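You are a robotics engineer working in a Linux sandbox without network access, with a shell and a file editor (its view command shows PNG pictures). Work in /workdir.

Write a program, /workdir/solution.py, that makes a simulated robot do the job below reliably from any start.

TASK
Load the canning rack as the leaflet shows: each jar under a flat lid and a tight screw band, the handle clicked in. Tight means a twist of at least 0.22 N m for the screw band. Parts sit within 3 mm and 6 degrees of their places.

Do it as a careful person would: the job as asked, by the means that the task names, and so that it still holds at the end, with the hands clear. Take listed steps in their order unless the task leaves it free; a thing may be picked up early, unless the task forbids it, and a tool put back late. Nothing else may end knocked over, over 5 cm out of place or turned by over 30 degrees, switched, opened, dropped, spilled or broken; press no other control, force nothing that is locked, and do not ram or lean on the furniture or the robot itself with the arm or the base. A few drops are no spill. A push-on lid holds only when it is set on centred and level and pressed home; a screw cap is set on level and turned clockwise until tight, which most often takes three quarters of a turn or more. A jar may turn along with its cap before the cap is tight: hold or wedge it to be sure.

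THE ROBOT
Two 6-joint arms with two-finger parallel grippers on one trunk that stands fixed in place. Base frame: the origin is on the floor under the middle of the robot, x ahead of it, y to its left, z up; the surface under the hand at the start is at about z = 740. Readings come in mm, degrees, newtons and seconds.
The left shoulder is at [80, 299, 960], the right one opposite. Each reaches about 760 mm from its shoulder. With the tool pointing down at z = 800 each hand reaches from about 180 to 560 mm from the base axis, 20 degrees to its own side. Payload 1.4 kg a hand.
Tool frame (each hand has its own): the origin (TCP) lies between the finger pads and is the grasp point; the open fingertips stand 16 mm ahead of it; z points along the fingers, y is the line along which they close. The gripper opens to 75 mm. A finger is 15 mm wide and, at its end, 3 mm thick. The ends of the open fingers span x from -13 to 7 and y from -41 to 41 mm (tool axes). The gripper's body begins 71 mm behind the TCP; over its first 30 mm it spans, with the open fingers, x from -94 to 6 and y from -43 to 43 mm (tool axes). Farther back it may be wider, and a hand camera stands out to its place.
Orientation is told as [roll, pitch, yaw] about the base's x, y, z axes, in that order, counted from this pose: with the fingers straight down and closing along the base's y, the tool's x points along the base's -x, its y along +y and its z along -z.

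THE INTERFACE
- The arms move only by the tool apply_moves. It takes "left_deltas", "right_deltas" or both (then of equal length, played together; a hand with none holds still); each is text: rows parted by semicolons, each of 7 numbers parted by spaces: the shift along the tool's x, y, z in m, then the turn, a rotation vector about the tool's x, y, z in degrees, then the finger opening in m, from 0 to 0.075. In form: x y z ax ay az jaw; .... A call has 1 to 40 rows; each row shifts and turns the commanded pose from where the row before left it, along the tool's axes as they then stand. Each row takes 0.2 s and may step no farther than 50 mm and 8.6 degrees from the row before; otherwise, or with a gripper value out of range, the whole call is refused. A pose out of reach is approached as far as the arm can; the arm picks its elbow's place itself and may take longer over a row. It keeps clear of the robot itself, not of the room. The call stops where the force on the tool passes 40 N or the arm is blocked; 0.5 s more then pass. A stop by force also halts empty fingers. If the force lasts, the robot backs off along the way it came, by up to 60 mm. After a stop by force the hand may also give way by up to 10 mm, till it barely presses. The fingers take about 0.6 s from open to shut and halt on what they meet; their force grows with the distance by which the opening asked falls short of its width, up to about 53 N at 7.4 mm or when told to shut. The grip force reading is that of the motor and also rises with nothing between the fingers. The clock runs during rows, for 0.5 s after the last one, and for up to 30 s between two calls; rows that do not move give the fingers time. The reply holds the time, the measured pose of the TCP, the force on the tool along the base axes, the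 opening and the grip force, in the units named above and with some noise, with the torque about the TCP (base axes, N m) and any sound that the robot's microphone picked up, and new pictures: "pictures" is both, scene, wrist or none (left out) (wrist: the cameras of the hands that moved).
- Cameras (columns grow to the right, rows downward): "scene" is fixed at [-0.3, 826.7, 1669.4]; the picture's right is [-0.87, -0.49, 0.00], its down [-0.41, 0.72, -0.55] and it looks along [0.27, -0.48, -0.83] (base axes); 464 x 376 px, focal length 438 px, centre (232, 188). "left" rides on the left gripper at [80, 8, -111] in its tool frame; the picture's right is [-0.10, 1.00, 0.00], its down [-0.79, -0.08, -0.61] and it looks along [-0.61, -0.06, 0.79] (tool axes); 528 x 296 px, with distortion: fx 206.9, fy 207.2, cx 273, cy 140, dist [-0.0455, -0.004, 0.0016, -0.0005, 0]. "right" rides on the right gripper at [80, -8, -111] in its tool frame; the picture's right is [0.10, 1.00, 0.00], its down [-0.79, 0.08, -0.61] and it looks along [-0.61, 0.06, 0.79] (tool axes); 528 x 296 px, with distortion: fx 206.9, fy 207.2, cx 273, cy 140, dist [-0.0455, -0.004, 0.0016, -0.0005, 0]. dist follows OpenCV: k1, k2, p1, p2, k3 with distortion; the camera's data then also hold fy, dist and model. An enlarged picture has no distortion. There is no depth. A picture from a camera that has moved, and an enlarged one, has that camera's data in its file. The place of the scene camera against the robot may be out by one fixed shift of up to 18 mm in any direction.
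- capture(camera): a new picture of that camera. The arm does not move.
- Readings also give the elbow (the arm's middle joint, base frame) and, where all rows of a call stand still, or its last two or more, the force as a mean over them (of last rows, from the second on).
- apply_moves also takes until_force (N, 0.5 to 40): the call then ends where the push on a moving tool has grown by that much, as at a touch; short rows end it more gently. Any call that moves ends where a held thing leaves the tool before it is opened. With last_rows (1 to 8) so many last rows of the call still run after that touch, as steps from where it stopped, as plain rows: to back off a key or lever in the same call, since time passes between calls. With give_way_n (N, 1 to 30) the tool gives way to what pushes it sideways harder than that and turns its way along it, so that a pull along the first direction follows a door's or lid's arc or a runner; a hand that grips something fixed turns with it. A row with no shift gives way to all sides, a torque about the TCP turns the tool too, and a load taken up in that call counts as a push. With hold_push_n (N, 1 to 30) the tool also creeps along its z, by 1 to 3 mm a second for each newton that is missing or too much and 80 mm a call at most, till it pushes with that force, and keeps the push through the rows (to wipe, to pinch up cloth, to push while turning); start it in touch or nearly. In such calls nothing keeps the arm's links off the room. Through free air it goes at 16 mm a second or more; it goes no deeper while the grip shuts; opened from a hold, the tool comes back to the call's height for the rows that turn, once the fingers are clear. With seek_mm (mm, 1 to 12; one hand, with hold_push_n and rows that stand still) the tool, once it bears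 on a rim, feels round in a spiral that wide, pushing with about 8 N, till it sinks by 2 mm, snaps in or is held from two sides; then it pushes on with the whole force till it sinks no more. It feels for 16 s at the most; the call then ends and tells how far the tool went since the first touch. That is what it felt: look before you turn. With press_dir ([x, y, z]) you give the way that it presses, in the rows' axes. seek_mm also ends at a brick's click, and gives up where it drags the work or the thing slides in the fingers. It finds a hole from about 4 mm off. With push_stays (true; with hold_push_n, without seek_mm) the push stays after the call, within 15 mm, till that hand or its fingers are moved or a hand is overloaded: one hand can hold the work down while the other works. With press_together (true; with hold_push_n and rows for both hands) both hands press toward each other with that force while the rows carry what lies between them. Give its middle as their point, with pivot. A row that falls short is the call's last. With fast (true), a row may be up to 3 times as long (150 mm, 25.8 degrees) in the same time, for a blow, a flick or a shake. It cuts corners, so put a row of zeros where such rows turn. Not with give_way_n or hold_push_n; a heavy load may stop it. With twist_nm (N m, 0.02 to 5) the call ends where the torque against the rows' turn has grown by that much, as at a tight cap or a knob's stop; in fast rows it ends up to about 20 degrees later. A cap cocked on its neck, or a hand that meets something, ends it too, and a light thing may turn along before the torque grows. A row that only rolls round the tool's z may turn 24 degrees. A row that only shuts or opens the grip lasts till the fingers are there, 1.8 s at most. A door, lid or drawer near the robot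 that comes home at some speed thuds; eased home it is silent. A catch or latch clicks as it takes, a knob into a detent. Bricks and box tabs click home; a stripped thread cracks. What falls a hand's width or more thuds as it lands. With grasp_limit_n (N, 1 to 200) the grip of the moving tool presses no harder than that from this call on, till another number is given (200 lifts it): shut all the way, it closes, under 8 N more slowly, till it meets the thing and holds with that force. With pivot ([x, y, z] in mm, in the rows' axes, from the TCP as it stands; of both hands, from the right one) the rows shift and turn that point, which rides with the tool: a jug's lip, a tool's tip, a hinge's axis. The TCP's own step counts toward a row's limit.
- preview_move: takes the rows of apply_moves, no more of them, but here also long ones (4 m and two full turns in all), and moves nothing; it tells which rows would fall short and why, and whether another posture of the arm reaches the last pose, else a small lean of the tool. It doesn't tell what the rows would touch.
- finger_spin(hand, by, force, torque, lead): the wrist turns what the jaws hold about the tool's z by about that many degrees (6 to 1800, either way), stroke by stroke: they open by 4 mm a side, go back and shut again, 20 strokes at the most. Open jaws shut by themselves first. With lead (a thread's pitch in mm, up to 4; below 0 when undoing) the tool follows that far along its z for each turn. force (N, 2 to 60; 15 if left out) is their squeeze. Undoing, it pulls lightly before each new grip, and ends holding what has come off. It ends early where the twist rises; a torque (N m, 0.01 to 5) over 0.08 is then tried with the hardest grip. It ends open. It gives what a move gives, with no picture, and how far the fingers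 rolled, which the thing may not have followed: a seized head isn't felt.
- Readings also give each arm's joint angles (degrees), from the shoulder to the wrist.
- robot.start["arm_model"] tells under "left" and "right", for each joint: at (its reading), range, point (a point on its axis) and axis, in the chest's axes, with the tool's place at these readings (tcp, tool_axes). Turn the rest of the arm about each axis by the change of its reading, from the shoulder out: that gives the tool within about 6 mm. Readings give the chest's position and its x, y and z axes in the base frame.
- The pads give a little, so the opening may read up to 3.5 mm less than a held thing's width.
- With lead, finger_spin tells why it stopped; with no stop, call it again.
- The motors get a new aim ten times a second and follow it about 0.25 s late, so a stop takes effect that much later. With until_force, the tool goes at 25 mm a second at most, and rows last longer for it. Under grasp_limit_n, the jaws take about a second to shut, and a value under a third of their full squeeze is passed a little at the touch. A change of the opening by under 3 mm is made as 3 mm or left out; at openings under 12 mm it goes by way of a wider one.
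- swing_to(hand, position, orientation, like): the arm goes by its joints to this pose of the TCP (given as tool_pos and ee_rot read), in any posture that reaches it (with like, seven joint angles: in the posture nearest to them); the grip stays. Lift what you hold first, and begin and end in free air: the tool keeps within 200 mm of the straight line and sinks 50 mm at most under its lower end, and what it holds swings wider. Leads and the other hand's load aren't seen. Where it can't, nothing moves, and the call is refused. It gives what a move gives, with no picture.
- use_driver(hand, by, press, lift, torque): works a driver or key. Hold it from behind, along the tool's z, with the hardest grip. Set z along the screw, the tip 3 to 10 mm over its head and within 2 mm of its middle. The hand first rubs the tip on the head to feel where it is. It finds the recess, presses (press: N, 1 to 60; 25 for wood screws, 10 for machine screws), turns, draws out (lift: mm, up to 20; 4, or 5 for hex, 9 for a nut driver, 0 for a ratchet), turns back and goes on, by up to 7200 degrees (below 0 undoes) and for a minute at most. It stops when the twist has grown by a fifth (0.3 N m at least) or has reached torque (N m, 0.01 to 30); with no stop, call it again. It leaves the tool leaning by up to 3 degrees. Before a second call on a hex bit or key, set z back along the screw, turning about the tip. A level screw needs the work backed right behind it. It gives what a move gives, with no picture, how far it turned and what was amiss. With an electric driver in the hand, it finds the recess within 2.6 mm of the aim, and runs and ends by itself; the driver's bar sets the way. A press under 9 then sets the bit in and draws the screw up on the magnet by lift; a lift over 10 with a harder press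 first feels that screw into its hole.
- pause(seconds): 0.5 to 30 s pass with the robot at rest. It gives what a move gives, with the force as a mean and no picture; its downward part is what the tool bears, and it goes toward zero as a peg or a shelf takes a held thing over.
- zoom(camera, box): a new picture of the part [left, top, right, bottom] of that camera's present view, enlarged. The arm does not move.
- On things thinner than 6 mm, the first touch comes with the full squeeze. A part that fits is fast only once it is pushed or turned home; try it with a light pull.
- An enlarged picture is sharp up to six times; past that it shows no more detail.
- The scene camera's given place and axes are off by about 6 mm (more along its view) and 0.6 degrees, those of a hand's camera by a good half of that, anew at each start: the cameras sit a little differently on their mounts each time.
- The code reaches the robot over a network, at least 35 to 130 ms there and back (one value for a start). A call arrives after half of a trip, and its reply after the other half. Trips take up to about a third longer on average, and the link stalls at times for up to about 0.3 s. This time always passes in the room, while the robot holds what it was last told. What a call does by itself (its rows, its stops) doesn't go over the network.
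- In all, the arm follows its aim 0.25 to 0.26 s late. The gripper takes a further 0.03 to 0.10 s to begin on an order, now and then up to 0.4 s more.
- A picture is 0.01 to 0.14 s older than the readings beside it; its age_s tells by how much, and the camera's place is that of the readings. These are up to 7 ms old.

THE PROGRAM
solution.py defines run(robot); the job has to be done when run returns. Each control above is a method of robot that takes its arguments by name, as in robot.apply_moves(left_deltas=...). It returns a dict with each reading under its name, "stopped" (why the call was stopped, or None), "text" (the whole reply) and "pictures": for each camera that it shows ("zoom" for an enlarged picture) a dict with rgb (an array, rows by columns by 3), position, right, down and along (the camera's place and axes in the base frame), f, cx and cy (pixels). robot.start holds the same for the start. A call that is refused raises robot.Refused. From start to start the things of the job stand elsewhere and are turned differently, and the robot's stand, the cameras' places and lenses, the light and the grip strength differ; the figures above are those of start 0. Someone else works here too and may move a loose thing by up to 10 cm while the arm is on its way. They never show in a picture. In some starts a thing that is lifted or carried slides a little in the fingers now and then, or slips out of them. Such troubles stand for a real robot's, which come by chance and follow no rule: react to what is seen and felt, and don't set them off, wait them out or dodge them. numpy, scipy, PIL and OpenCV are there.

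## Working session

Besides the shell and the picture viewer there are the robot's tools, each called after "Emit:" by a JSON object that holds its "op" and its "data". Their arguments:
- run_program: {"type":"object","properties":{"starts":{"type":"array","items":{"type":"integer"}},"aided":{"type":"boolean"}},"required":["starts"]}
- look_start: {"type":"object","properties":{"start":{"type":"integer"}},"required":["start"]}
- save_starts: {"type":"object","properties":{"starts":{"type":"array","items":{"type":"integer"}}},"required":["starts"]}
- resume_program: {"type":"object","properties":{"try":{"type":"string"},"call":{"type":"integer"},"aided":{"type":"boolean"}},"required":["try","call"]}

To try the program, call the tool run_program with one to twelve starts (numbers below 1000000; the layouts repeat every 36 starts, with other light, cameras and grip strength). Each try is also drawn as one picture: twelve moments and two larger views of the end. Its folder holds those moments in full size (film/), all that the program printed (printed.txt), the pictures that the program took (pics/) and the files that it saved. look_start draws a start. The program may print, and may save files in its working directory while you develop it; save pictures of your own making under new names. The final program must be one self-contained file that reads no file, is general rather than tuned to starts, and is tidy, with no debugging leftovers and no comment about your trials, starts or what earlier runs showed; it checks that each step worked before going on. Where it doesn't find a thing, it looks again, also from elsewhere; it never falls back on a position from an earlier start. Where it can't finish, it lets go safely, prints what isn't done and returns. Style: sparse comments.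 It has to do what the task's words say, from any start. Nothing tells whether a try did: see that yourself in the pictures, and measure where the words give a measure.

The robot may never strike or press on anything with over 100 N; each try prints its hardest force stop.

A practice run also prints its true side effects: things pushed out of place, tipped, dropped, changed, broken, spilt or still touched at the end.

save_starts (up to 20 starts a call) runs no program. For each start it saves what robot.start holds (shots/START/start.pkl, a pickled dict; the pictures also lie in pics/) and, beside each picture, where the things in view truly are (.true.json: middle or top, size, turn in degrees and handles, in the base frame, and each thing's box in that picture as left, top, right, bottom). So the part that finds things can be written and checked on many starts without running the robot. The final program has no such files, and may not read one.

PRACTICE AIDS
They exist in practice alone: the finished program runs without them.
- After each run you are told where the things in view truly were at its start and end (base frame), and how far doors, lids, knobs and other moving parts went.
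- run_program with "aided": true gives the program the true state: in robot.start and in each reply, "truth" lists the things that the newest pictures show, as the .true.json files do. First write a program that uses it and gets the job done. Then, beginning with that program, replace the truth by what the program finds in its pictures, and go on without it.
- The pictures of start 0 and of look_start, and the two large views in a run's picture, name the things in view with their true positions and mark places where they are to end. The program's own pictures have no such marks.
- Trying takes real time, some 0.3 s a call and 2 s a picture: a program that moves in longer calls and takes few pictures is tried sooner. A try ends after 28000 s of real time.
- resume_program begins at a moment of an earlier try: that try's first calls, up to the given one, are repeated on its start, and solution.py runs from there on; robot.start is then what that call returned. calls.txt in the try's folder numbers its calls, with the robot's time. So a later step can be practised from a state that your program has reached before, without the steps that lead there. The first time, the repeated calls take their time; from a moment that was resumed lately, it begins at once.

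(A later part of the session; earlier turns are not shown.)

```bash
cd /workdir/dev; cat m_geo.py m_job.py
```

```text
import copy
import itertools
from dataclasses import dataclass, field

import cv2
import numpy as np
from scipy import ndimage
from scipy.optimize import least_squares
from scipy.spatial.transform import Rotation

TABLE, BOARD = 740.0, 750.0
PLATE = TABLE + 7.0
SIDE = {"left": 1, "right": -1}
DOWN = np.diag([-1.0, 1.0, -1.0])
UP = np.array([0.0, 0.0, 1.0])
Q_LOW = np.array([-148.0, -88, 2, -88, 2, -118])
Q_HIGH = np.array([173.0, 118, 175, 88, 178, 118])


# ---------------------------------------------------------------- geometry

def rx(deg):
    c, s = np.cos(np.radians(deg)), np.sin(np.radians(deg))
    return np.array([[1, 0, 0], [0, c, -s], [0, s, c]])


def ry(deg):
    c, s = np.cos(np.radians(deg)), np.sin(np.radians(deg))
    return np.array([[c, 0, s], [0, 1, 0], [-s, 0, c]])


def rz(deg):
    c, s = np.cos(np.radians(deg)), np.sin(np.radians(deg))
    return np.array([[c, -s, 0], [s, c, 0], [0, 0, 1]])


def rot(vector):
    return cv2.Rodrigues(np.radians(np.asarray(vector, float)))[0]


def rotvec(matrix):
    return Rotation.from_matrix(matrix).as_rotvec(degrees=True)


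def polar(radius, deg, z=0.0):
    return np.array([radius * np.cos(np.radians(deg)), radius * np.sin(np.radians(deg)), z])


def bearing(v):
    return float(np.degrees(np.arctan2(v[1], v[0])))


def wrap(deg, period=360.0):
    return (deg + period / 2) % period - period / 2


def flat(v):
    return np.hypot(np.asarray(v)[..., 0], np.asarray(v)[..., 1])


def lean_of(axis):
    return float(np.degrees(np.arccos(np.clip(axis[2], -1, 1))))


def levelling(axis):
    """The least turn that sets an axis upright."""
    return rot(np.cross(axis, UP) * lean_of(axis) / (flat(axis) + 1e-9))


def circle(radius, z=0.0, step=30.0):
    a = np.radians(np.arange(0, 360, step))
    return np.c_[radius * np.cos(a), radius * np.sin(a), np.full(len(a), z)]


def at_height(p, z):
    return np.array([p[0], p[1], z], float)


def tool(yaw, tilt):
    """Tool axes with a level closing line, the fingers leaning forward by tilt."""
    return rz(yaw) @ ry(-tilt) @ DOWN


def chain(side, q):
    """Joint origins, joint axes, link mass centres and the tool pose."""
    r1 = rz(-side * q[0])
    r2 = r1 @ ry(q[1])
    r3 = r2 @ ry(q[2] - 90)
    r4 = r3 @ ry(q[3] - 90)
    r5 = r4 @ rx(side * (q[4] - 90))
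    r6 = r5 @ rz(side * q[5]) @ DOWN
    base = np.array([60.0, 300.0 * side, 960.0])
    shoulder = base + 20 * r1[:, 0]
    elbow = shoulder + 264 * r2[:, 2]
    wrist = elbow + r3 @ [245, 0, 60]
    hand = wrist - 74 * r4[:, 2]
    origins = np.array([base, shoulder, elbow, wrist, hand, hand])
    axes = np.array([-side * UP, r1[:, 1], r1[:, 1], r1[:, 1], side * r4[:, 0], side * r5[:, 2]])
    centres = np.array([base, shoulder + 130 * r2[:, 2], elbow + r3 @ [120, 0, 55],
                        wrist - 55 * r4[:, 2], hand, hand + r6 @ [15, 0, 80]])
    return origins, axes, centres, hand + r6 @ [44, 0, 166.33], r6


def forward(side, q):
    return chain(side, q)[3:]


def inverse(side, p, axes):
    w = p - axes @ [44, 0, 166.33] - [60, 300 * side, 960]
    turn = bearing(w)
    m = rz(-turn) @ axes @ DOWN
    pitch = np.arctan2(m[0, 2], m[2, 2])
    u, v = flat(w) - 20 + 74 * np.sin(pitch), w[2] + 74 * np.cos(pitch)
    upper, fore = 264.0, np.hypot(245, 60)
    bend = np.arccos(np.clip((u * u + v * v - upper ** 2 - fore ** 2) / (2 * upper * fore), -1, 1))
    q2 = np.arctan2(u, v) - np.arctan2(fore * np.sin(bend), upper + fore * np.cos(bend))
    q3 = bend + np.arctan2(60, 245)
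    return np.degrees([-side * np.radians(turn), q2, q3, pitch - q2 - q3 + np.pi,
                       np.pi / 2 - side * np.arcsin(np.clip(m[1, 2], -1, 1)),
                       side * np.arctan2(m[1, 0], m[1, 1])])


def wrench_torques(side, q, force, moment=(0, 0, 0)):
    """Joint torques (N m) that balance a push and a twist exerted by the tool."""
    origins, axes, _, p, _ = chain(side, q)
    return (np.cross(axes, p - origins) @ force) / 1000 + axes @ moment


def weight_torques(side, q):
    origins, axes, centres, _, _ = chain(side, q)
    mass = np.array([0, 1.47, 0.98, 0.47, 0.4, 0.6])
    moments = np.cumsum((mass[:, None] * centres)[::-1], 0)[::-1]
    lever = moments - np.cumsum(mass[::-1])[::-1, None] * origins
    return (axes[:, 0] * lever[:, 1] - axes[:, 1] * lever[:, 0]) * 9.81e-3


# ---------------------------------------------------------------- knowing the table

RADIUS = {"jar": 28.0, "lid": 24.5, "band": 27.5, "handle": 14.0, "lying": 46.0, "post": 12.0}
HEIGHT = {"jar": 74.0, "lid": 5.0, "band": 14.0, "handle": 160.0}
LEVEL = {"jar": BOARD + 74, "lid": BOARD + 22, "band": BOARD + 11}
GRIP_DEPTH = {"jar": 30.0, "lid": 6.5, "band": 9.5, "handle": 27.0}
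GRIP_WIDTH = {"jar": (51, 58), "lid": (44.5, 50), "band": (50.5, 56.5), "handle": (22, 30)}
OPENING = {"jar": 75.0, "lid": 63.0, "band": 68.0, "handle": 75.0}
SOCKET_TOP, RING_TOP, JAR_TOP, LID_TOP, BAND_TOP, BAND_SET = PLATE + np.array([24, 31, 74, 76.2, 79.0, 84.5])
# What a ring holds; a lid is ASKEW till it has been seen to lie level
EMPTY, JAR, ASKEW, LID, BAND, TIGHT = range(6)
PHASE = (0, 1, 1, 2, 2, 3)
HOOK_LEANS = (11.0, -11.0)
TWIST, THREAD_PITCH = 0.52, 4.8
TILTS = (-10, -5, 0, 5, 10, 15, 20, 25, 30, 34, 38, 41, 44, 46)
# Hand, distance and bearing from the arm's base, height, tilt, turn of the hand
JAR_VIEWS = [("left", 290, 25, 990, 0, 0), ("left", 430, 20, 990, 12, 0), ("left", 420, 48, 990, 15, 0),
             ("left", 270, 58, 990, 0, 0), ("left", 380, 72, 990, 10, 0), ("left", 480, 35, 980, 25, 0),
             ("left", 220, 35, 990, -8, 0), ("left", 400, 5, 1000, 15, 30)]
LID_VIEWS = [("left", 330, -40, 960, 0, 0), ("left", 450, -42, 940, 12, 0), ("left", 400, -60, 950, 8, 0),
             ("left", 470, -26, 940, 18, 0), ("left", 250, -55, 960, -5, 0), ("left", 520, -45, 920, 22, 0)]
RIGHT_VIEWS = [("right", 330, 25, 960, 0, 0), ("right", 450, 15, 940, 15, 0), ("right", 450, 35, 940, 15, 0),
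               ("right", 430, 52, 940, 20, 0), ("right", 400, 50, 960, 0, 70), ("right", 400, 50, 960, 10, -30)]
FAR_VIEWS = [("right", 530, 15, 900, 22, 0), ("right", 530, 33, 900, 22, 0), ("right", 400, 5, 930, 5, 0)]
PARKED = {"left": ("left", 260, 45, 1010, 0, 0), "right": ("right", 250, -30, 1010, 0, 0)}


@dataclass(eq=False)
class Thing:
    kind: str
    place: np.ndarray
    merit: float = 1.0
    axis: np.ndarray = field(default_factory=lambda: UP)

    @property
    def lean(self):
        return lean_of(self.axis)


def grip_point(kind, tilt):
    """Where the middle of a thing's top lies in the tool's axes when it is held well."""
    down = np.array([np.sin(np.radians(tilt)), 0, np.cos(np.radians(tilt))])
    return np.array([np.clip(tilt / 20, -0.5, 1) * 3.5 - 0.5, 0, 15.5]) - GRIP_DEPTH[kind] * down


def solid(kind):
    if kind == "handle":
        return np.concatenate([circle(14), circle(14, -37)] + [circle(4, z, 90) for z in np.linspace(-60, -HEIGHT[kind], 6)])
    return np.r_[circle(RADIUS[kind]), circle(RADIUS[kind], -HEIGHT[kind])]


class Table:
    """What stands where, and how the arms get about without touching it."""

    def __init__(self, robot):
        self.left, self.right = Arm(robot, "left"), Arm(robot, "right")
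        self.rack, self.plate = None, PLATE
        self.things, self.spots, self.misses, self.awkward = [], [], [], []
        self.levels = {kind: [z] for kind, z in LEVEL.items()}
        self.stage = [EMPTY] * 6
        self.working = self.right

    def ring(self, k, z):
        return at_height(self.rack, z + self.plate - PLATE) + polar(RING_RADIUS, self.rack[2] + 60 * k)

    def socket(self):
        return at_height(self.rack, SOCKET_TOP + self.plate - PLATE)

    def loose(self, kind):
        return [t for t in self.things if t.kind == kind]

    def obstacles(self, skip=None):
        rows = [(*t.place[:2], RADIUS[t.kind], t.place[2] + 28 * (t.kind == "lying")) for t in self.things]
        rows += [(*self.ring(k, 0)[:2], 29, JAR_TOP + 5) for k in range(6) if self.stage[k] > EMPTY]
        rows = [r for r in rows if skip is None or flat(r[:2] - skip[:2]) > 15]
        return np.array(rows + [(0, 0, 0, 0) if self.rack is None else (*self.rack[:2], 125, RING_TOP)])

    def gap(self, arm, poses, obstacles, opening, carried=True):
        """The least distance between the hand, in any of these poses, and what stands about."""
        fingers, body = arm.shape(opening)
        local = np.r_[body, arm.held if carried else arm.held[:0], fingers]
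        points = np.array([p + local @ axes.T for p, axes in poses])
        apart = np.maximum(flat(points[..., None, :2] - obstacles[:, :2]) - obstacles[:, 2], points[..., None, 2] - obstacles[:, 3])
        return min(apart.min(), points[:, :-len(fingers), 2].min() - BOARD)

    def travel(self, arm, p, axes, wait=0):
        """Moves through free air, as low and direct as what stands about allows."""
        if self.working is not arm:
            self.park(self.working)
            self.working = arm
        start, end, obstacles = arm.pose(), (arm.drawn_in(p, axes), axes), self.obstacles()

        def room(poses):
            return np.array([self.gap(arm, poses, obstacles, arm.jaw), arm.stand_gap(poses)])

        wanted = np.minimum([25, 15], room([start, end])) - [1, 3]
        local = np.concatenate([*arm.shape(arm.jaw), arm.held])
        over_jars = JAR_TOP + 32 - min((local @ a.T)[:, 2].min() for _, a in (start, end))
        ways = [(0, 999), (35, 999), (70, 999), (35, 340), (110, 999), (110, 340), (170, 340)]
        paths = []
        for lift, lane in [(-999, 999)] * bool(flat(end[0] - start[0]) < 50) + ways:
            z = min(over_jars + lift, 1030)
            raised = [(arm.drawn_in(at_height(q, max(q[2], z)), a, lane), a) for q, a in (start, end)]
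            corners = [start] + [c for c, e in zip(raised, (start, end)) if np.linalg.norm(c[0] - e[0]) > 8] + [end]
            path = [pose for a, b in zip(corners, corners[1:]) for pose in [a] * (a is not start) + arm.line(a, b, 40)]
            gaps = room([pose for a, b in zip(corners, corners[1:]) for pose in arm.line(a, b, 10)])
            lack = np.maximum(wanted - gaps, 0) + 3 * np.maximum(np.minimum(wanted, 6) - gaps, 0)
            paths.append((lack.sum() + 20 * (not all(arm.reaches(*q, 0) for q in path)), path))
            if paths[-1][0] == 0:
                break
        lack, path = min(paths, key=lambda option: option[0])
        self.log("travel", len(paths), lack, wanted)  #D
        arm.follow(path, wait)
        arm.anchor()

    def go(self, viewpoint, wait=1):
        hand, distance, turn, z, tilt, yaw = viewpoint
        arm = getattr(self, hand)
        self.travel(arm, at_height(arm.base, z) + polar(distance, turn), tool(turn + yaw, tilt), wait)
        return arm

    def park(self, arm):
        self.working = arm
        self.go(PARKED[arm.hand])

    def standing(self):
        """The jars on the board and in the rack, which hide what is behind them."""
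        tops = [t.place for t in self.loose("jar")] + [self.ring(k, JAR_TOP + 3) for k in range(6) if self.stage[k] > EMPTY]
        return [top + solid("jar") for top in tops]

    def allowed(self, p):
        """On the table and within reach, but neither on the rack nor on the leaflet behind it."""
        dx, dy = p[:2] - self.rack[:2]
        near = min(self.left.distance(p), self.right.distance(p)) < 730
        return near and p[0] > 170 and np.hypot(dx, dy) > 130 and not (dx > 130 and -130 < dy < 170)

    def note(self, kind, merit, place):
        merit -= 0.15 * sum(t.kind == kind and flat(t.place - place) < 20 for t in self.misses)
        same = [t for t in self.loose(kind) if flat(t.place - place) < 1.4 * RADIUS[kind] + 5]
        if merit > max([t.merit for t in same], default=0.1):
            self.things = [t for t in self.things if t not in same] + [Thing(kind, place, merit)]

    def scan(self, view, kinds):
        for kind in kinds:
            clear = view if kind in ("jar", "handle") else view.without(*self.standing())
            if kind == "handle":
                found = find_knob(clear, self.allowed)
            elif kind == "lying":
                found = find_lying(clear, self.allowed)
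            else:
                found = [fit for z in self.levels[kind] for fit in find_round(clear, kind, z, self.allowed)]
            for fit in found:
                self.note(kind, *fit[:2])
        self.log("scan", [(t.kind, t.place, t.merit) for t in self.things if t.kind in kinds])  #D

    def search(self, viewpoints, kinds, enough, enlarged=False):
        for viewpoint in viewpoints:
            if enough():
                break
            arm = self.go(viewpoint)
            for box in ([70, 0, 290, 135], [240, 0, 460, 135], [170, 90, 380, 215]) if enlarged else (None,):
                self.scan(arm.blinded(View(arm.picture(box), *arm.camera())), kinds)

    def forget(self, *kinds):
        self.things = [t for t in self.things if t.kind not in kinds]

    def aim_at(self, arm, target, yaw, tilt, distance, lowest):
        """Brings the camera to where the target shows in the free half of its picture."""
        def pose(turn, further, extra):
            axes = tool(arm.heading(target) + yaw + turn, tilt + extra)
            p = target - axes @ (arm.mount + (distance + further) * np.array([-0.3, 0, 0.954]))
            return at_height(p, max(p[2], lowest)), axes

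        poses = itertools.starmap(pose, itertools.product((0, -30, 30, -60), (0, 60), sorted(range(-15, 45, 3), key=abs)))
        at_worst = pose(0, 60, 42 * (arm.distance(target) > 400))
        self.travel(arm, *next((q for q in poses if arm.reaches(*q) and arm.sees(*q, target)), at_worst), 2)

    def rack_view(self, arm, radius=135):
        return arm.look(at_height(self.rack, PLATE) + circle(radius))

    def calibrate_left(self):
        arm, sightings, fingers = self.left, [], False
        arm.model = arm.PRIOR.copy()
        for distance, turn, tilt in ((300, -8, 0), (400, -8, 10), (300, 20, 0), (300, -35, 0), (230, -8, 0), (450, -8, 20)):
            self.go(("left", distance, turn, 1000, tilt, 0), 2)
            fingers = fingers or arm.find_fingers()
            view = arm.look()
            found = match_rack(view, arm.base + polar(distance + 90, turn), 260, np.arange(0, 60, 3))
            if found and fingers:
                sightings.append(arm.sighting(view, *found))
                self.rack, _ = arm.calibrate(sightings, found[0], False)
                break
        else:
            raise Failed("the rack is not to be seen")
        plans = [(70, 0, 300), (35, 15, 260), (0, 25, 240), (-70, 0, 300), (0, 0, 230), (-40, 10, 280), (0, -8, 300), (50, 5, 320)]
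        for count, (yaw, tilt, distance) in enumerate(plans):
            if count >= 5 and len(sightings) >= 6:
                break
            self.aim_at(arm, at_height(self.rack, PLATE), yaw, tilt, distance, 885 if abs(yaw) < 30 else 935)
            view = self.rack_view(arm, 160 if count == 0 else 135)
            found = match_rack(view, self.rack, 190, self.rack[2] + np.array([-6, -3, 0, 3, 6]))
            if found:
                sightings.append(arm.sighting(view, *found))
                self.rack, misfit = arm.calibrate(sightings, self.rack, False)
                self.log("cal", len(found[1]), self.rack, misfit)  #D
                if misfit > 2.5:
                    raise Failed("the rack has moved while the arm was measured by it")
        if len(sightings) < 4:
            raise Failed("the rack shows too seldom to measure the arm by it")

    def calibrate_right(self):
        arm, sightings, views, fingers = self.right, [], [], False
        arm.model = arm.PRIOR.copy()
        for viewpoint in RIGHT_VIEWS:
            self.go(viewpoint, 2)
            fingers = fingers or arm.find_fingers()
            views.append((arm.look(), arm.state()))
            view = self.rack_view(arm, 145 if sightings else 175)
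            found = match_rack(view, self.rack, 210, self.rack[2] + np.array([-6, -3, 0, 3, 6]))
            if found:
                sightings.append(arm.sighting(view, *found))
                _, misfit = arm.calibrate(sightings, self.rack, True)
                self.log("cal right", len(found[1]), misfit)  #D
        before = self.rack
        self.find_rack()
        if flat(self.rack - before) > 8:
            raise Failed("the rack has moved while the arm was measured by it")
        for view, state in views[:4]:
            self.scan(view.placed(*arm.camera(state)), ("lid", "band"))

    def track(self, view, within=14, turn=3.0, least=4):
        """Follows the rack by its holes; three of them do to tell that it has stayed."""
        rack, plate, count = track_rack(view, self.rack, within, turn)
        self.log("track", count, rack - self.rack, plate)  #D
        if count >= least:
            self.rack, self.plate = rack, plate
        return count >= least or (count >= 3 and flat(rack - self.rack) < 4)

    def find_rack(self):
        """Looks for the rack again, where it was and round about."""
        arm = self.left
        for yaw, tilt, distance in ((0, -12, 290), (40, 0, 300), (-40, 0, 300), (0, 15, 330), (0, -12, 350)):
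            self.aim_at(arm, at_height(self.rack, PLATE), yaw, tilt, distance, 900 if len(arm.held) == 0 else 950)
            if self.track(self.rack_view(arm, 150).without(*self.standing()), 20, 6.0, 5) or self.track(arm.look(), 120, 28.0, 7):
                return
        raise Failed("the rack is not to be seen")

    def stance(self, arm, kind, place, tilts, opening=None, across=None, top=None, margin=3.0, lean=0.0):
        """Cost, yaw and tilt of the best way for the hand to be round a thing at this place, also when it leans."""
        obstacles, best = self.obstacles(place), None
        for tilt, turn in itertools.product(tilts, (0, 15, -15, 30, -30, 45, -45, 60, -60, 75, -75, 90, -90)):
            yaw, held = arm.heading(place) + turn, grip_point(kind, tilt) if top is None else top
            cost = abs(tilt - 10) + 0.15 * abs(turn) + (0 if across is None else 150 * abs(polar(1, yaw + 90) @ across))
            cost += 30 * sum(flat(place - p) < 15 and abs(yaw - y) < 20 and abs(tilt - t) < 8 for p, y, t in self.awkward)
            if best is not None and cost >= best[0]:
                continue
            poses = [(place - tool(yaw, t) @ held, tool(yaw, t)) for t in {tilt, tilt - lean}]
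            raised = [(p + 20 * UP, axes) for p, axes in poses]
            if all(arm.reaches(*pose, margin) for pose in poses) and all(arm.reaches(*pose, margin - 3) for pose in raised):
                gap = self.gap(arm, poses + raised, obstacles, opening or OPENING[kind], False)
                # a nearly straight elbow makes the hand's height hard to set
                cost += 4 * max(0, 10 - gap) + 0.6 * max(0, 65 - min(arm.joints(*pose)[2] for pose in poses))
                if gap > 0 and (best is None or cost < best[0]):
                    best = cost, yaw, tilt
        return best

    def placing(self, kind, target, tilt, top=None, margins=(3.0, 0.0, -3.0)):
        """The yaw, and the lean for hooking a band, with which a thing held at this tilt can be set into the rack."""
        for margin, lean in itertools.product(margins, HOOK_LEANS if kind == "band" else (0.0,)):
            plan = self.stance(self.left, kind, target, [tilt], 64, top=top, margin=margin, lean=lean)
            if plan:
                return plan[1], lean

    def free_spots(self, near, needed=42):
        """Level places where things have stood, and between them, with the roomiest and nearest first."""
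        known = [s for s in self.spots if flat(s - near) < 330]
        pairs = itertools.combinations_with_replacement(known, 2)
        places = [at_height((a + b) / 2, BOARD) for a, b in pairs if flat(a - b) < 220]
        obstacles = self.obstacles()
        room = [(flat(p[:2] - obstacles[:, :2]) - obstacles[:, 2]).min() for p in places]
        order = np.argsort([self.left.distance(p) - 6 * min(r, needed + 13) for p, r in zip(places, room)])
        return [places[i] for i in order if room[i] > needed]
```

```bash
cd /workdir/dev; cat m_vis.py
```

```text
# ---------------------------------------------------------------- cameras

def tones(rgb):
    """Brightness, redness and yellowness, in which edges count alike in shade and in glare."""
    r, g, b = np.moveaxis(np.log(np.asarray(rgb, np.float32) + 12), -1, 0)
    return np.stack([(r + g + b) / 3, 1.4 * (r - g), 1.4 * (g - b)], -1)


class View:
    """A picture with its lens and its place in the room."""

    def __init__(self, picture, p, axes):
        self.rgb, self.blurred = picture["rgb"], {}
        self.p, self.axes = p, axes
        self.focal = np.array([picture["f"], picture.get("fy", picture["f"])])
        self.dist = np.array(picture.get("dist", np.zeros(5)), float)
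        self.centre = np.array([picture["cx"], picture["cy"]]) - (0.95 if self.dist.any() else 0.5)
        self.open = np.zeros(self.rgb.shape[:2], np.uint8)
        self.open[2:-2, 2:-2] = 1

    def placed(self, p, axes):
        other = copy.copy(self)
        other.p, other.axes = p, axes
        return other

    def project(self, points):
        c = (np.asarray(points, float) - self.p) @ self.axes
        depth = np.maximum(c[..., 2], 1e-3)
        x, y = np.clip(c[..., 0] / depth, -1.9, 1.9), np.clip(c[..., 1] / depth, -1.1, 1.1)
        k1, k2, p1, p2, k3 = self.dist
        r2 = x * x + y * y
        gain = 1 + r2 * (k1 + r2 * (k2 + r2 * k3))
        return np.stack([x * gain + 2 * p1 * x * y + p2 * (r2 + 2 * x * x),
                         y * gain + p1 * (r2 + 2 * y * y) + 2 * p2 * x * y], -1) * self.focal + self.centre

    def scale(self, point):
        return self.focal[0] / np.linalg.norm(point - self.p)

    def onto(self, point, z):
        """Where the line of sight through a point meets a level."""
        return self.p + (point - self.p) * (z - self.p[2]) / (point[2] - self.p[2])

    def without(self, *solids):
        """The same view, blind where these convex clouds of points stand."""
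        other = copy.copy(self)
        other.open = self.open.copy()
        for points in solids:
            cv2.fillConvexPoly(other.open, cv2.convexHull(np.rint(self.project(points)).astype(np.int32)), 0)
        return other

    def free(self, pixels):
        h, w = self.open.shape
        at = np.rint(pixels).astype(int)
        return self.open[at[..., 1].clip(0, h - 1), at[..., 0].clip(0, w - 1)] > 0

    def sample(self, pixels, blur=0.0):
        if blur not in self.blurred:
            image = self.rgb.astype(np.float32)
            self.blurred[blur] = cv2.GaussianBlur(image, (0, 0), blur) if blur else image
        uv = np.asarray(pixels, np.float32)
        return cv2.remap(self.blurred[blur], uv[..., 0], uv[..., 1], cv2.INTER_LINEAR, borderMode=cv2.BORDER_REPLICATE)

    def footprint(self, z):
        """Middle and half width of what the picture shows well on a level."""
        grid = at_height(self.p, z) + lattice(20, 420, 420, 0)
        grid = grid[self.free(self.project(grid)) & (flat(grid - self.p) < 1.5 * (self.p[2] - z))]
        low, high = (grid.min(0), grid.max(0)) if len(grid) else (at_height(self.p, z),) * 2
        return (low + high) / 2, int((high - low).max() / 2 + 20)

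    def from_above(self, centre, half, step=1.0, axes=np.eye(3)):
        """The picture as seen square on to a plane through centre, and where it is valid."""
        g = np.arange(-half, half + step / 2, step)
        grid = centre + g[:, None, None] * axes[:, 0] + g[None, :, None] * axes[:, 1]
        pixels = self.project(grid)
        blur = round(0.3 * step * self.scale(centre), 1)
        return self.sample(pixels, blur if blur > 0.4 else 0.0), self.free(pixels), grid


def peaks(score, size, least):
    i, j = np.nonzero((score == ndimage.maximum_filter(score, size)) & (score > least))
    order = np.argsort(-score[i, j])
    return i[order], j[order]


# ---------------------------------------------------------------- outlines

def normals_of(view, points, tangents):
    pixels = view.project(points)
    along = view.project(points + 0.01 * tangents) - pixels
    return pixels, along[..., ::-1] * [1, -1] / (np.linalg.norm(along, axis=-1, keepdims=True) + 1e-12)


def find_edges(view, pixels, normals, reach, weights):
    """Offsets along the normals to the best edges nearby, and how clear they are."""
    offsets = np.arange(-reach - 1, reach + 1.1, 0.5)
    grid = pixels[:, None] + offsets[None, :, None] * normals[:, None]
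    along = normals[:, ::-1] * [-1, 1]
    colour = sum(view.sample(grid + s * along[:, None], 0.7) for s in (-2, -1, 0, 1, 2)) / 5
    t = tones(colour) * weights
    steps = np.linalg.norm(t[:, 4:] - t[:, :-4], axis=-1) * view.free(grid[:, 2:-2])
    offsets, rows = offsets[2:-2], np.arange(len(pixels))
    k = np.clip((steps * np.exp(-0.5 * (offsets / reach) ** 2)).argmax(1), 2, len(offsets) - 3)
    # the edge lies where the colour itself is half way, not its logarithm
    window = colour[rows[:, None], k[:, None] + np.arange(-2, 7)]
    change = window[:, -1] - window[:, 0]
    share = ((window - window[:, :1]) * change[:, None]).sum(-1) / ((change ** 2).sum(-1)[:, None] + 1e-6)
    shift = np.clip(0.5 * (4.5 - share.clip(0, 1).sum(1)), -1, 1)
    return offsets[k] + shift, np.clip(steps[rows, k] / 0.2 - 0.25, 0, 1)


def fit_edges(view, edges, centre, axes, spread, weights):
    """Place and axes of a thing whose edges lie within 3 mm of the guess, and the share of them that is seen."""
    prior, scale, x = np.array(spread, float), view.scale(centre), np.zeros(5)

    def turned(v):
        return axes @ rot([v[3], v[4], 0])

    for reach in (3.0 * scale, 2.0 * scale, 1.2 * scale, 3, 2.5):
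        def outline(v):
            return centre + v[:3] + edges[0] @ turned(v).T

        pixels, normals = normals_of(view, outline(x), edges[1] @ turned(x).T)
        slopes = np.array([((view.project(outline(x + 0.1 * e)) - pixels) * normals).sum(1) / 0.1 for e in np.eye(5)]).T
        found, clear = find_edges(view, pixels, normals, max(reach, 2.5), weights)
        step, noise = np.zeros(5), 0.6 + 0.3 * scale
        for width in np.geomspace(max(reach, 2), max(reach / 4, 0.6), 6):
            weight = clear / (1 + ((found - slopes @ step) / width) ** 2) ** 2 / noise ** 2
            step = np.linalg.solve(slopes.T * weight @ slopes + np.diag(prior ** -2),
                                   slopes.T @ (weight * found) - x / prior ** 2)
        x = x + step
    hits = (np.abs(found - slopes @ step) < 0.7 + 0.1 * scale) & (clear > 0.2)
    return centre + x[:3], turned(x), hits.sum() / max(view.free(pixels).sum(), 0.7 * len(hits))


def along_line(corners, count):
    t = (np.arange(count)[:, None] + 0.5) / count
    points = np.concatenate([a + t * (b - a) for a, b in zip(corners, corners[1:])])
    return points, np.repeat(np.diff(corners, axis=0), count, 0)


def silhouette(view, profile, centre, axes):
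    """Evenly spread points and tangents round a convex turned shape, in its own axes."""
    cloud = np.concatenate([circle(r, z, 10) for r, z in profile])
    pixels = view.project(centre + cloud @ axes.T).astype(np.float32)
    hull = cv2.convexHull(pixels, returnPoints=False).ravel()
    hull = np.r_[hull, hull[0]]
    run = np.r_[0, np.cumsum(np.linalg.norm(np.diff(pixels[hull], axis=0), axis=1))]
    points = np.array([np.interp(np.arange(72) / 72 * run[-1], run, c) for c in cloud[hull].T]).T
    return points, np.roll(points, -1, 0) - np.roll(points, 1, 0)


def contrast(view, edges, centres, axes, weights, most, gap=0.6):
    """For each of many places: how much more of a tone lies inside the outline than outside."""
    pixels, normals = normals_of(view, centres[:, None] + edges[0] @ axes.T, edges[1] @ axes.T)
    gap = 1 + gap * view.scale(centres.mean(0))
    step = (tones(view.sample(pixels - gap * normals, 1.0)) - tones(view.sample(pixels + gap * normals, 1.0))) @ weights
    seen = view.free(pixels)
    return (step.clip(-most / 2, most) * seen).sum(1) / np.maximum(seen.sum(1), 0.8 * seen.shape[1]) / most


def lattice(step, *halves):
    return np.array(list(itertools.product(*(np.arange(-h, h + 0.01, step) for h in halves))))


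# ---------------------------------------------------------------- jars, lids, bands and the handle

# Circles about the middle of a thing's top: radius, height, and how far a point may face the camera to show
OUTLINE = {
    "jar": [(20.55, -7.4, -1, 0.2), (20.65, 0.0, 0.6, 1)],
    "lid": [(24.2, -0.1, -1, 0.15), (24.2, -2.1, 0.15, 1)],
    "band": [(19.85, 0.0, -1, 1), (26.8, -0.3, -1, 0.1)],
}
RINGS = {"jar": (-6.0, [20.5]), "lid": (-1.0, [24.5]), "band": (0.0, [20.0, 27.0])}
TONE_WEIGHTS = {"jar": (0.5, 1.0, 0.3), "lid": (0.6, 1.0, 1.0), "band": (1.0, 1.0, 1.0)}
KNOB = [(10.7, 0.0), (12.5, -0.7), (13.2, -2.5), (13.2, -32.0), (12.5, -33.8), (10.7, -34.5)]
KNOB_TOP = 911.0
JELLY_TONE = (0.0, 0.6, -0.8)
JELLY = [(19.4, 30.0), (24.0, 19.0), (24.0, -27.0), (21.0, -31.0)]


def ring_kernel(radius):
    i, j = np.mgrid[-31:32, -31:32].astype(np.float32)
    weight = np.exp(-0.5 * ((np.hypot(i, j) - radius) / 0.8) ** 2)
    angle = 2 * np.arctan2(j, i)
    return np.array([weight * np.cos(angle), weight * np.sin(angle), weight]) / weight.sum()


def ring_map(view, kind, centre, half, axes=np.eye(3)):
    """For each place round centre: how well the edges there run in this kind's circles."""
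    height, radii = RINGS[kind]
    top, valid, grid = view.from_above(centre + height * axes[:, 2], half + 30, 1.0, axes)
    t = cv2.GaussianBlur(tones(top) * np.float32(TONE_WEIGHTS[kind]), (0, 0), 0.8)
    gi, gj = (cv2.Sobel(t, -1, *d) / 8 for d in ((0, 1), (1, 0)))
    power = (gi * gi + gj * gj).sum(-1) + 0.025 ** 2
    valid = ndimage.binary_erosion(valid, iterations=2).astype(np.float32)
    fields = [valid * (gi * gi - gj * gj).sum(-1) / power, valid * 2 * (gi * gj).sum(-1) / power, valid]
    kernel = sum(ring_kernel(r) for r in radii) / len(radii)
    a, b, seen = (cv2.filter2D(f, -1, k.astype(np.float32))[30:-30, 30:-30] for f, k in zip(fields, kernel))
    return (a + b) / np.maximum(seen, 0.7), grid[30:-30, 30:-30] - height * axes[:, 2]


def fit_round(view, kind, centre, depth, lean, axes=np.eye(3)):
    ring = circle(1.0, 0, 3)
    facing = ring @ polar(1, bearing((view.p - centre) @ axes))
    parts = [(ring[(facing >= low) & (facing <= high)], r, z) for r, z, low, high in OUTLINE[kind]]
    edges = np.concatenate([u * r + z * UP for u, r, z in parts]), np.concatenate([np.cross(UP, u) for u, _, _ in parts])
    return fit_edges(view, edges, centre, axes, [20, 20, depth, lean, lean], TONE_WEIGHTS[kind])


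def ring_tones(view, centre, axes, *radii, rank=50):
    pixels = view.project(centre + np.concatenate([circle(r, 0, 12) for r in radii]) @ axes.T)
    seen = view.free(pixels)
    return np.percentile(tones(view.sample(pixels[None], 0.7))[0][seen if seen.any() else ~seen], rank, 0)


def measure(view, kind, guess, within=12, depth=6.0, axes=np.eye(3)):
    """The best fit of a jar's, lid's or band's top near the guess: middle, axes and the share of edges seen."""
    best = guess, axes, 0.0
    leans = [np.zeros(3)] + [polar(16, a) for a in range(0, 360, 60)] * (kind != "jar")
    for lean, drop in itertools.product(leans, [0] + [5, -5, 10] * (within > 5)):
        plane = rot(lean) @ axes
        score, grid = ring_map(view, kind, guess - drop * UP, within, plane)
        for start in grid[peaks(score, 5, max(0.7 * score.max(), 0.2))][:2]:
            fit = fit_round(view, kind, start, depth, 0.01 if kind == "jar" else 8.0, plane)
            best = max(best, fit, key=lambda f: f[2])
        if best[2] > 0.8:
            break
    return best


def coloured_like(view, kind, centre, axes):
    centre = centre + RINGS[kind][0] * axes[:, 2]
    inner, rim, outer = (ring_tones(view, centre, axes, *radii) for radii in ((5, 10, 15), (22.5, 24), (33, 37)))
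    if kind == "jar":
        glaring = inner[0] > outer[0] - 0.2 and inner[1] > 0.08
        red = ring_tones(view, centre, axes, 10, 16, rank=85)[1] > 0.8
        return inner[1] > 0.9 or ((glaring or red) and inner[2] < 0.25 + 0.2 * inner[1])
    if kind == "lid":
        glaring = inner[0] > 5.2 and rim[2] > 0.28 and inner[1] < 0.45
        return glaring or (min(inner[2], rim[2]) > 0.66 and inner[1] < 0.62 * inner[2])
    if centre[2] > PLATE + 55:
        return abs(rim[1]) < 0.28 and rim[2] < min(0.45, inner[2] - 0.15) and inner[1] < 0.9
    return abs(rim[1]) < 0.28 and rim[2] < 0.38 and inner[2] < 0.75 and inner[0] < 5.3


def identify(view, kind, guess, within, depth, axis=UP):
    """Top and axis of a jar, lid or band near the guess, or None."""
    centre, axes, share = measure(view, kind, guess, within, depth, levelling(axis).T)
    needed = 0.5 if coloured_like(view, kind, centre, axes) else 0.85
    LOG.write(f"   identify {kind} {fmt(centre)} {fmt(centre - guess)} share {share:.2f}/{needed} lean {fmt(rotvec(axes))}\n")  #D
    return (centre, axes[:, 2]) if share > needed and np.linalg.norm(centre - guess) < within + 12 else None


def find_round(view, kind, z, allowed):
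    """Merit and place of all that looks like this kind on a level."""
    score, grid = ring_map(view, kind, *view.footprint(z))
    found = []
    for i, j in list(zip(*peaks(score, 25, 0.3)))[:30]:
        if allowed(grid[i, j]) and coloured_like(view, kind, grid[i, j], np.eye(3)):
            centre, axes, share = measure(view, kind, grid[i, j], 3)
            if share > 0.6 and share * score[i, j] > 0.27 and coloured_like(view, kind, centre, axes):
                found.append((share * score[i, j], view.onto(centre, z)))
    return found


def blobs(view, z, weights, radius, least):
    """Places on a level where a tone stands out from what lies round it."""
    top, valid, grid = view.from_above(*view.footprint(z), 2.0)
    field, valid = tones(top) @ np.float32(weights), valid.astype(np.float32)
    near, far = (cv2.GaussianBlur(field * valid, (0, 0), s) / (cv2.GaussianBlur(valid, (0, 0), s) + 1e-3)
                 for s in (radius / 4, radius))
    return grid[peaks((near - far) * valid, radius, least)][:5]


def measure_knob(view, guess, within=12, depth=4.0):
    edges = silhouette(view, KNOB, guess, np.eye(3))
    centres = guess + lattice(2.0, within, within, 0)
    merit = contrast(view, edges, centres, np.eye(3), [-1, 0, 0], 0.5)
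    centre = centres[merit.argmax()]
    edges = silhouette(view, KNOB, centre, np.eye(3))
    centre, _, share = fit_edges(view, edges, centre, np.eye(3), [20, 20, depth, 0.01, 0.01], (1, 0.5, 0.5))
    inside = ring_tones(view, centre - 16 * UP, np.eye(3), 3, 7)
    return share * merit.max() * (np.abs(inside[1:]).max() < 0.25), centre


def find_knob(view, allowed):
    fits = [measure_knob(view, at_height(spot, KNOB_TOP), 16) for spot in blobs(view, KNOB_TOP - 16, (-1, 0, 0), 14, 0.2)
            if allowed(spot)]
    return [(merit, view.onto(top, KNOB_TOP)) for merit, top in fits if merit > 0.4]


def measure_rod(view, top, tip):
    """The middle of the rod's end, at the height of the given one, and the share of its edges that is seen."""
    fits, around = [(tip, 0.0)], circle(1.0, 0, 10)
    for end in tip + lattice(4, 16, 16, 0):
        axes = levelling((top - end) / np.linalg.norm(top - end)).T
        points, tangents = silhouette(view, [(4.0, 0.0), (4.0, 110.0)], end, axes)
        rim = around[around @ polar(1, bearing((view.p - end) @ axes)) > 0.2]
        points, tangents = np.r_[points, 4 * rim], np.r_[tangents, np.cross(UP, rim)]
        shown = (points[:, 2] < 95) & view.free(view.project(end + points @ axes.T))
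        if shown.sum() >= 12:
            fits.append(fit_edges(view, (points[shown], tangents[shown]), end, axes, [4, 4, 0.01, 1, 1], (1, 0.5, 0.5))[::2])
    return max(fits, key=lambda fit: fit[1] - flat(fit[0] - tip) / 100)


def measure_socket(view, guess, within=10):
    around = circle(1.0, 0, 10)
    edges = 4.5 * around, np.cross(around, UP)
    centres = guess + lattice(0.5, within, within, 0)
    merit = contrast(view, edges, centres, np.eye(3), [-1, 0, 0], 0.4)
    centre, _, share = fit_edges(view, edges, centres[merit.argmax()], np.eye(3), [1, 1, 0.01, 0.01, 0.01], (1, 0, 0))
    return centre if merit.max() > 0.8 and share > 0.45 else None


def lying_axes(heading):
    return rz(heading) @ ry(90)


def measure_lying(view, guess, within=12):
    """Merit, middle and the mouth's heading of a jar on its side."""
    fits = []
    for heading in range(0, 360, 12):
        axes = lying_axes(heading)
        edges, centres = silhouette(view, JELLY, guess, axes), guess + lattice(3.0, within, within, 0)
        merit = contrast(view, edges, centres, axes, JELLY_TONE, 0.25, 2.5)
        fits.append((merit.max(), centres[merit.argmax()], heading))
    first = max(fits, key=lambda f: f[0])
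    other = max((f for f in fits if abs(wrap(f[2] - first[2])) > 140), key=lambda f: f[0])
    fits = []
    for _, centre, rough in (first, other):
        for heading in rough + np.arange(-9, 10, 3.0):
            axes = lying_axes(heading)
            edges, centres = silhouette(view, JELLY, centre, axes), centre + lattice(1.0, 3, 3, 0)
            merit = contrast(view, edges, centres, axes, JELLY_TONE, 0.25, 1.2)
            fits.append((merit.max(), centres[merit.argmax()], heading))
    return max(fits, key=lambda f: f[0])


def find_lying(view, allowed):
    fits = [measure_lying(view, spot) for spot in blobs(view, BOARD + 23, JELLY_TONE, 28, 0.1) if allowed(spot)]
    return [fit for fit in fits if fit[0] > 0.4]


# ---------------------------------------------------------------- the rack

RING_RADIUS = 85.0
HOLES = np.array([polar(r, 30 + 60 * k) for r in (40, 106) for k in range(6)]
                 + [polar(RING_RADIUS, 60 * k) + polar(12, 60 * k + 120 * j) for k in range(6) for j in range(3)])


def rack_holes(rack):
    return HOLES @ rz(rack[2]).T + at_height(rack, PLATE)


def dark_spots(view, centre, half):
    top, valid, grid = view.from_above(at_height(centre, PLATE), half)
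    smooth = cv2.GaussianBlur(np.log(top.mean(-1) + 25), (0, 0), 2.8)
    xx, yy, xy = (cv2.Sobel(smooth, -1, i, j) / 4 for i, j in ((2, 0), (0, 2), (1, 1)))
    e = ((xx + yy) / 2 - np.hypot((xx - yy) / 2, xy)) * 2.8 ** 2
    i, j = peaks(e, 7, 0.1)
    keep = ndimage.binary_erosion(valid, iterations=5)[i, j]
    i, j = i[keep], j[keep]
    di = (e[i - 1, j] - e[i + 1, j]) / (2 * (e[i - 1, j] - 2 * e[i, j] + e[i + 1, j]) - 1e-9)
    dj = (e[i, j - 1] - e[i, j + 1]) / (2 * (e[i, j - 1] - 2 * e[i, j] + e[i, j + 1]) - 1e-9)
    return grid[i, j] + np.c_[di, dj, 0 * di]


def vote_for_rack(spots, yaws, scales):
    best = (0.0, None, None)
    for yaw in yaws:
        for scale in scales:
            pattern = scale * HOLES @ rz(yaw).T
            votes = (spots[:, None, :2] - pattern[None, :, :2]).reshape(-1, 2)
            low = votes.min(0)
            cells = np.rint((votes - low) / 2).astype(int)
            tally = np.zeros(cells.max(0) + 1, np.float32)
            np.add.at(tally, tuple(cells.T), 1)
            tally = cv2.GaussianBlur(tally, (7, 7), 1.3, borderType=cv2.BORDER_CONSTANT)
            peak = np.unravel_index(tally.argmax(), tally.shape)
            if tally[peak] > best[0]:
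                centre = low + 2 * np.array(peak)
                best = (tally[peak], np.r_[centre, yaw], pattern + at_height(centre, PLATE))
    return best[1:]


def match_rack(view, centre, half, yaws):
    """Rough rack pose, hole numbers and hole pixels in a view whose own pose may be degrees off."""
    spots = dark_spots(view, centre, half)
    if len(spots) < 8:
        return None
    rack, expected = vote_for_rack(spots, yaws, (0.9, 0.95, 1.0, 1.05, 1.1))
    holes, fitted, x = rack_holes(rack), view, np.zeros(6)
    for tolerance in (6, 5, 3, 2):
        gaps = np.linalg.norm(spots[:, None] - expected[None], axis=-1)
        ids = np.nonzero(gaps.min(0) < tolerance)[0]
        if len(ids) < 8:
            return None
        pixels = fitted.project(spots[gaps.argmin(0)[ids]])

        def misfit(v):
            seen = view.placed(view.p + v[:3], rot(v[3:]) @ view.axes).project(holes[ids])
            return np.r_[(seen - pixels).ravel() / 0.3, v / [25, 25, 25, 5, 5, 5]]

        x = least_squares(misfit, x, loss="soft_l1").x
        fitted = view.placed(view.p + x[:3], rot(x[3:]) @ view.axes)
        spots, expected = dark_spots(fitted, rack, 130), holes
        if len(spots) < 8:
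            return None
    return (rack, ids, pixels) if len(ids) >= 13 else None


def track_rack(view, rack, within, turn):
    """The rack's pose near the given one, the plate's height, and how many holes tell so."""
    spots = dark_spots(view, rack, 125 + within)
    best = (0.0, None, None)
    for yaw in np.arange(-turn, turn + 0.1, 1.5):
        offsets = spots[:, None] - rack_holes(rack + [0, 0, yaw])[None]
        near = np.argwhere(flat(offsets) < within)
        shifts = offsets[tuple(near.T)]
        agree = np.exp(-(flat(shifts[:, None] - shifts[None]) / 2.5) ** 2)
        if len(near) and agree.sum(1).max() > best[0]:
            k = agree.sum(1).argmax()
            best = agree[k].sum(), near[agree[k] > 0.25], np.r_[shifts[k, :2], yaw, 0]
    if best[0] < 2:
        return rack, PLATE, 0
    pixels, scale = view.project(spots[best[1][:, 0]]), view.scale(at_height(rack, PLATE))

    def misfit(x):
        seen = view.project(rack_holes(rack + x[:3])[best[1][:, 1]] + x[3] * UP)
        return np.r_[(seen - pixels).ravel() / scale / 0.4, x[2] / turn, x[3] / 3]

    fit = least_squares(misfit, best[2], loss="cauchy")
    return rack + fit.x[:3], PLATE + fit.x[3], int((flat(fit.fun[:-2].reshape(-1, 2)) < 3).sum())
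```

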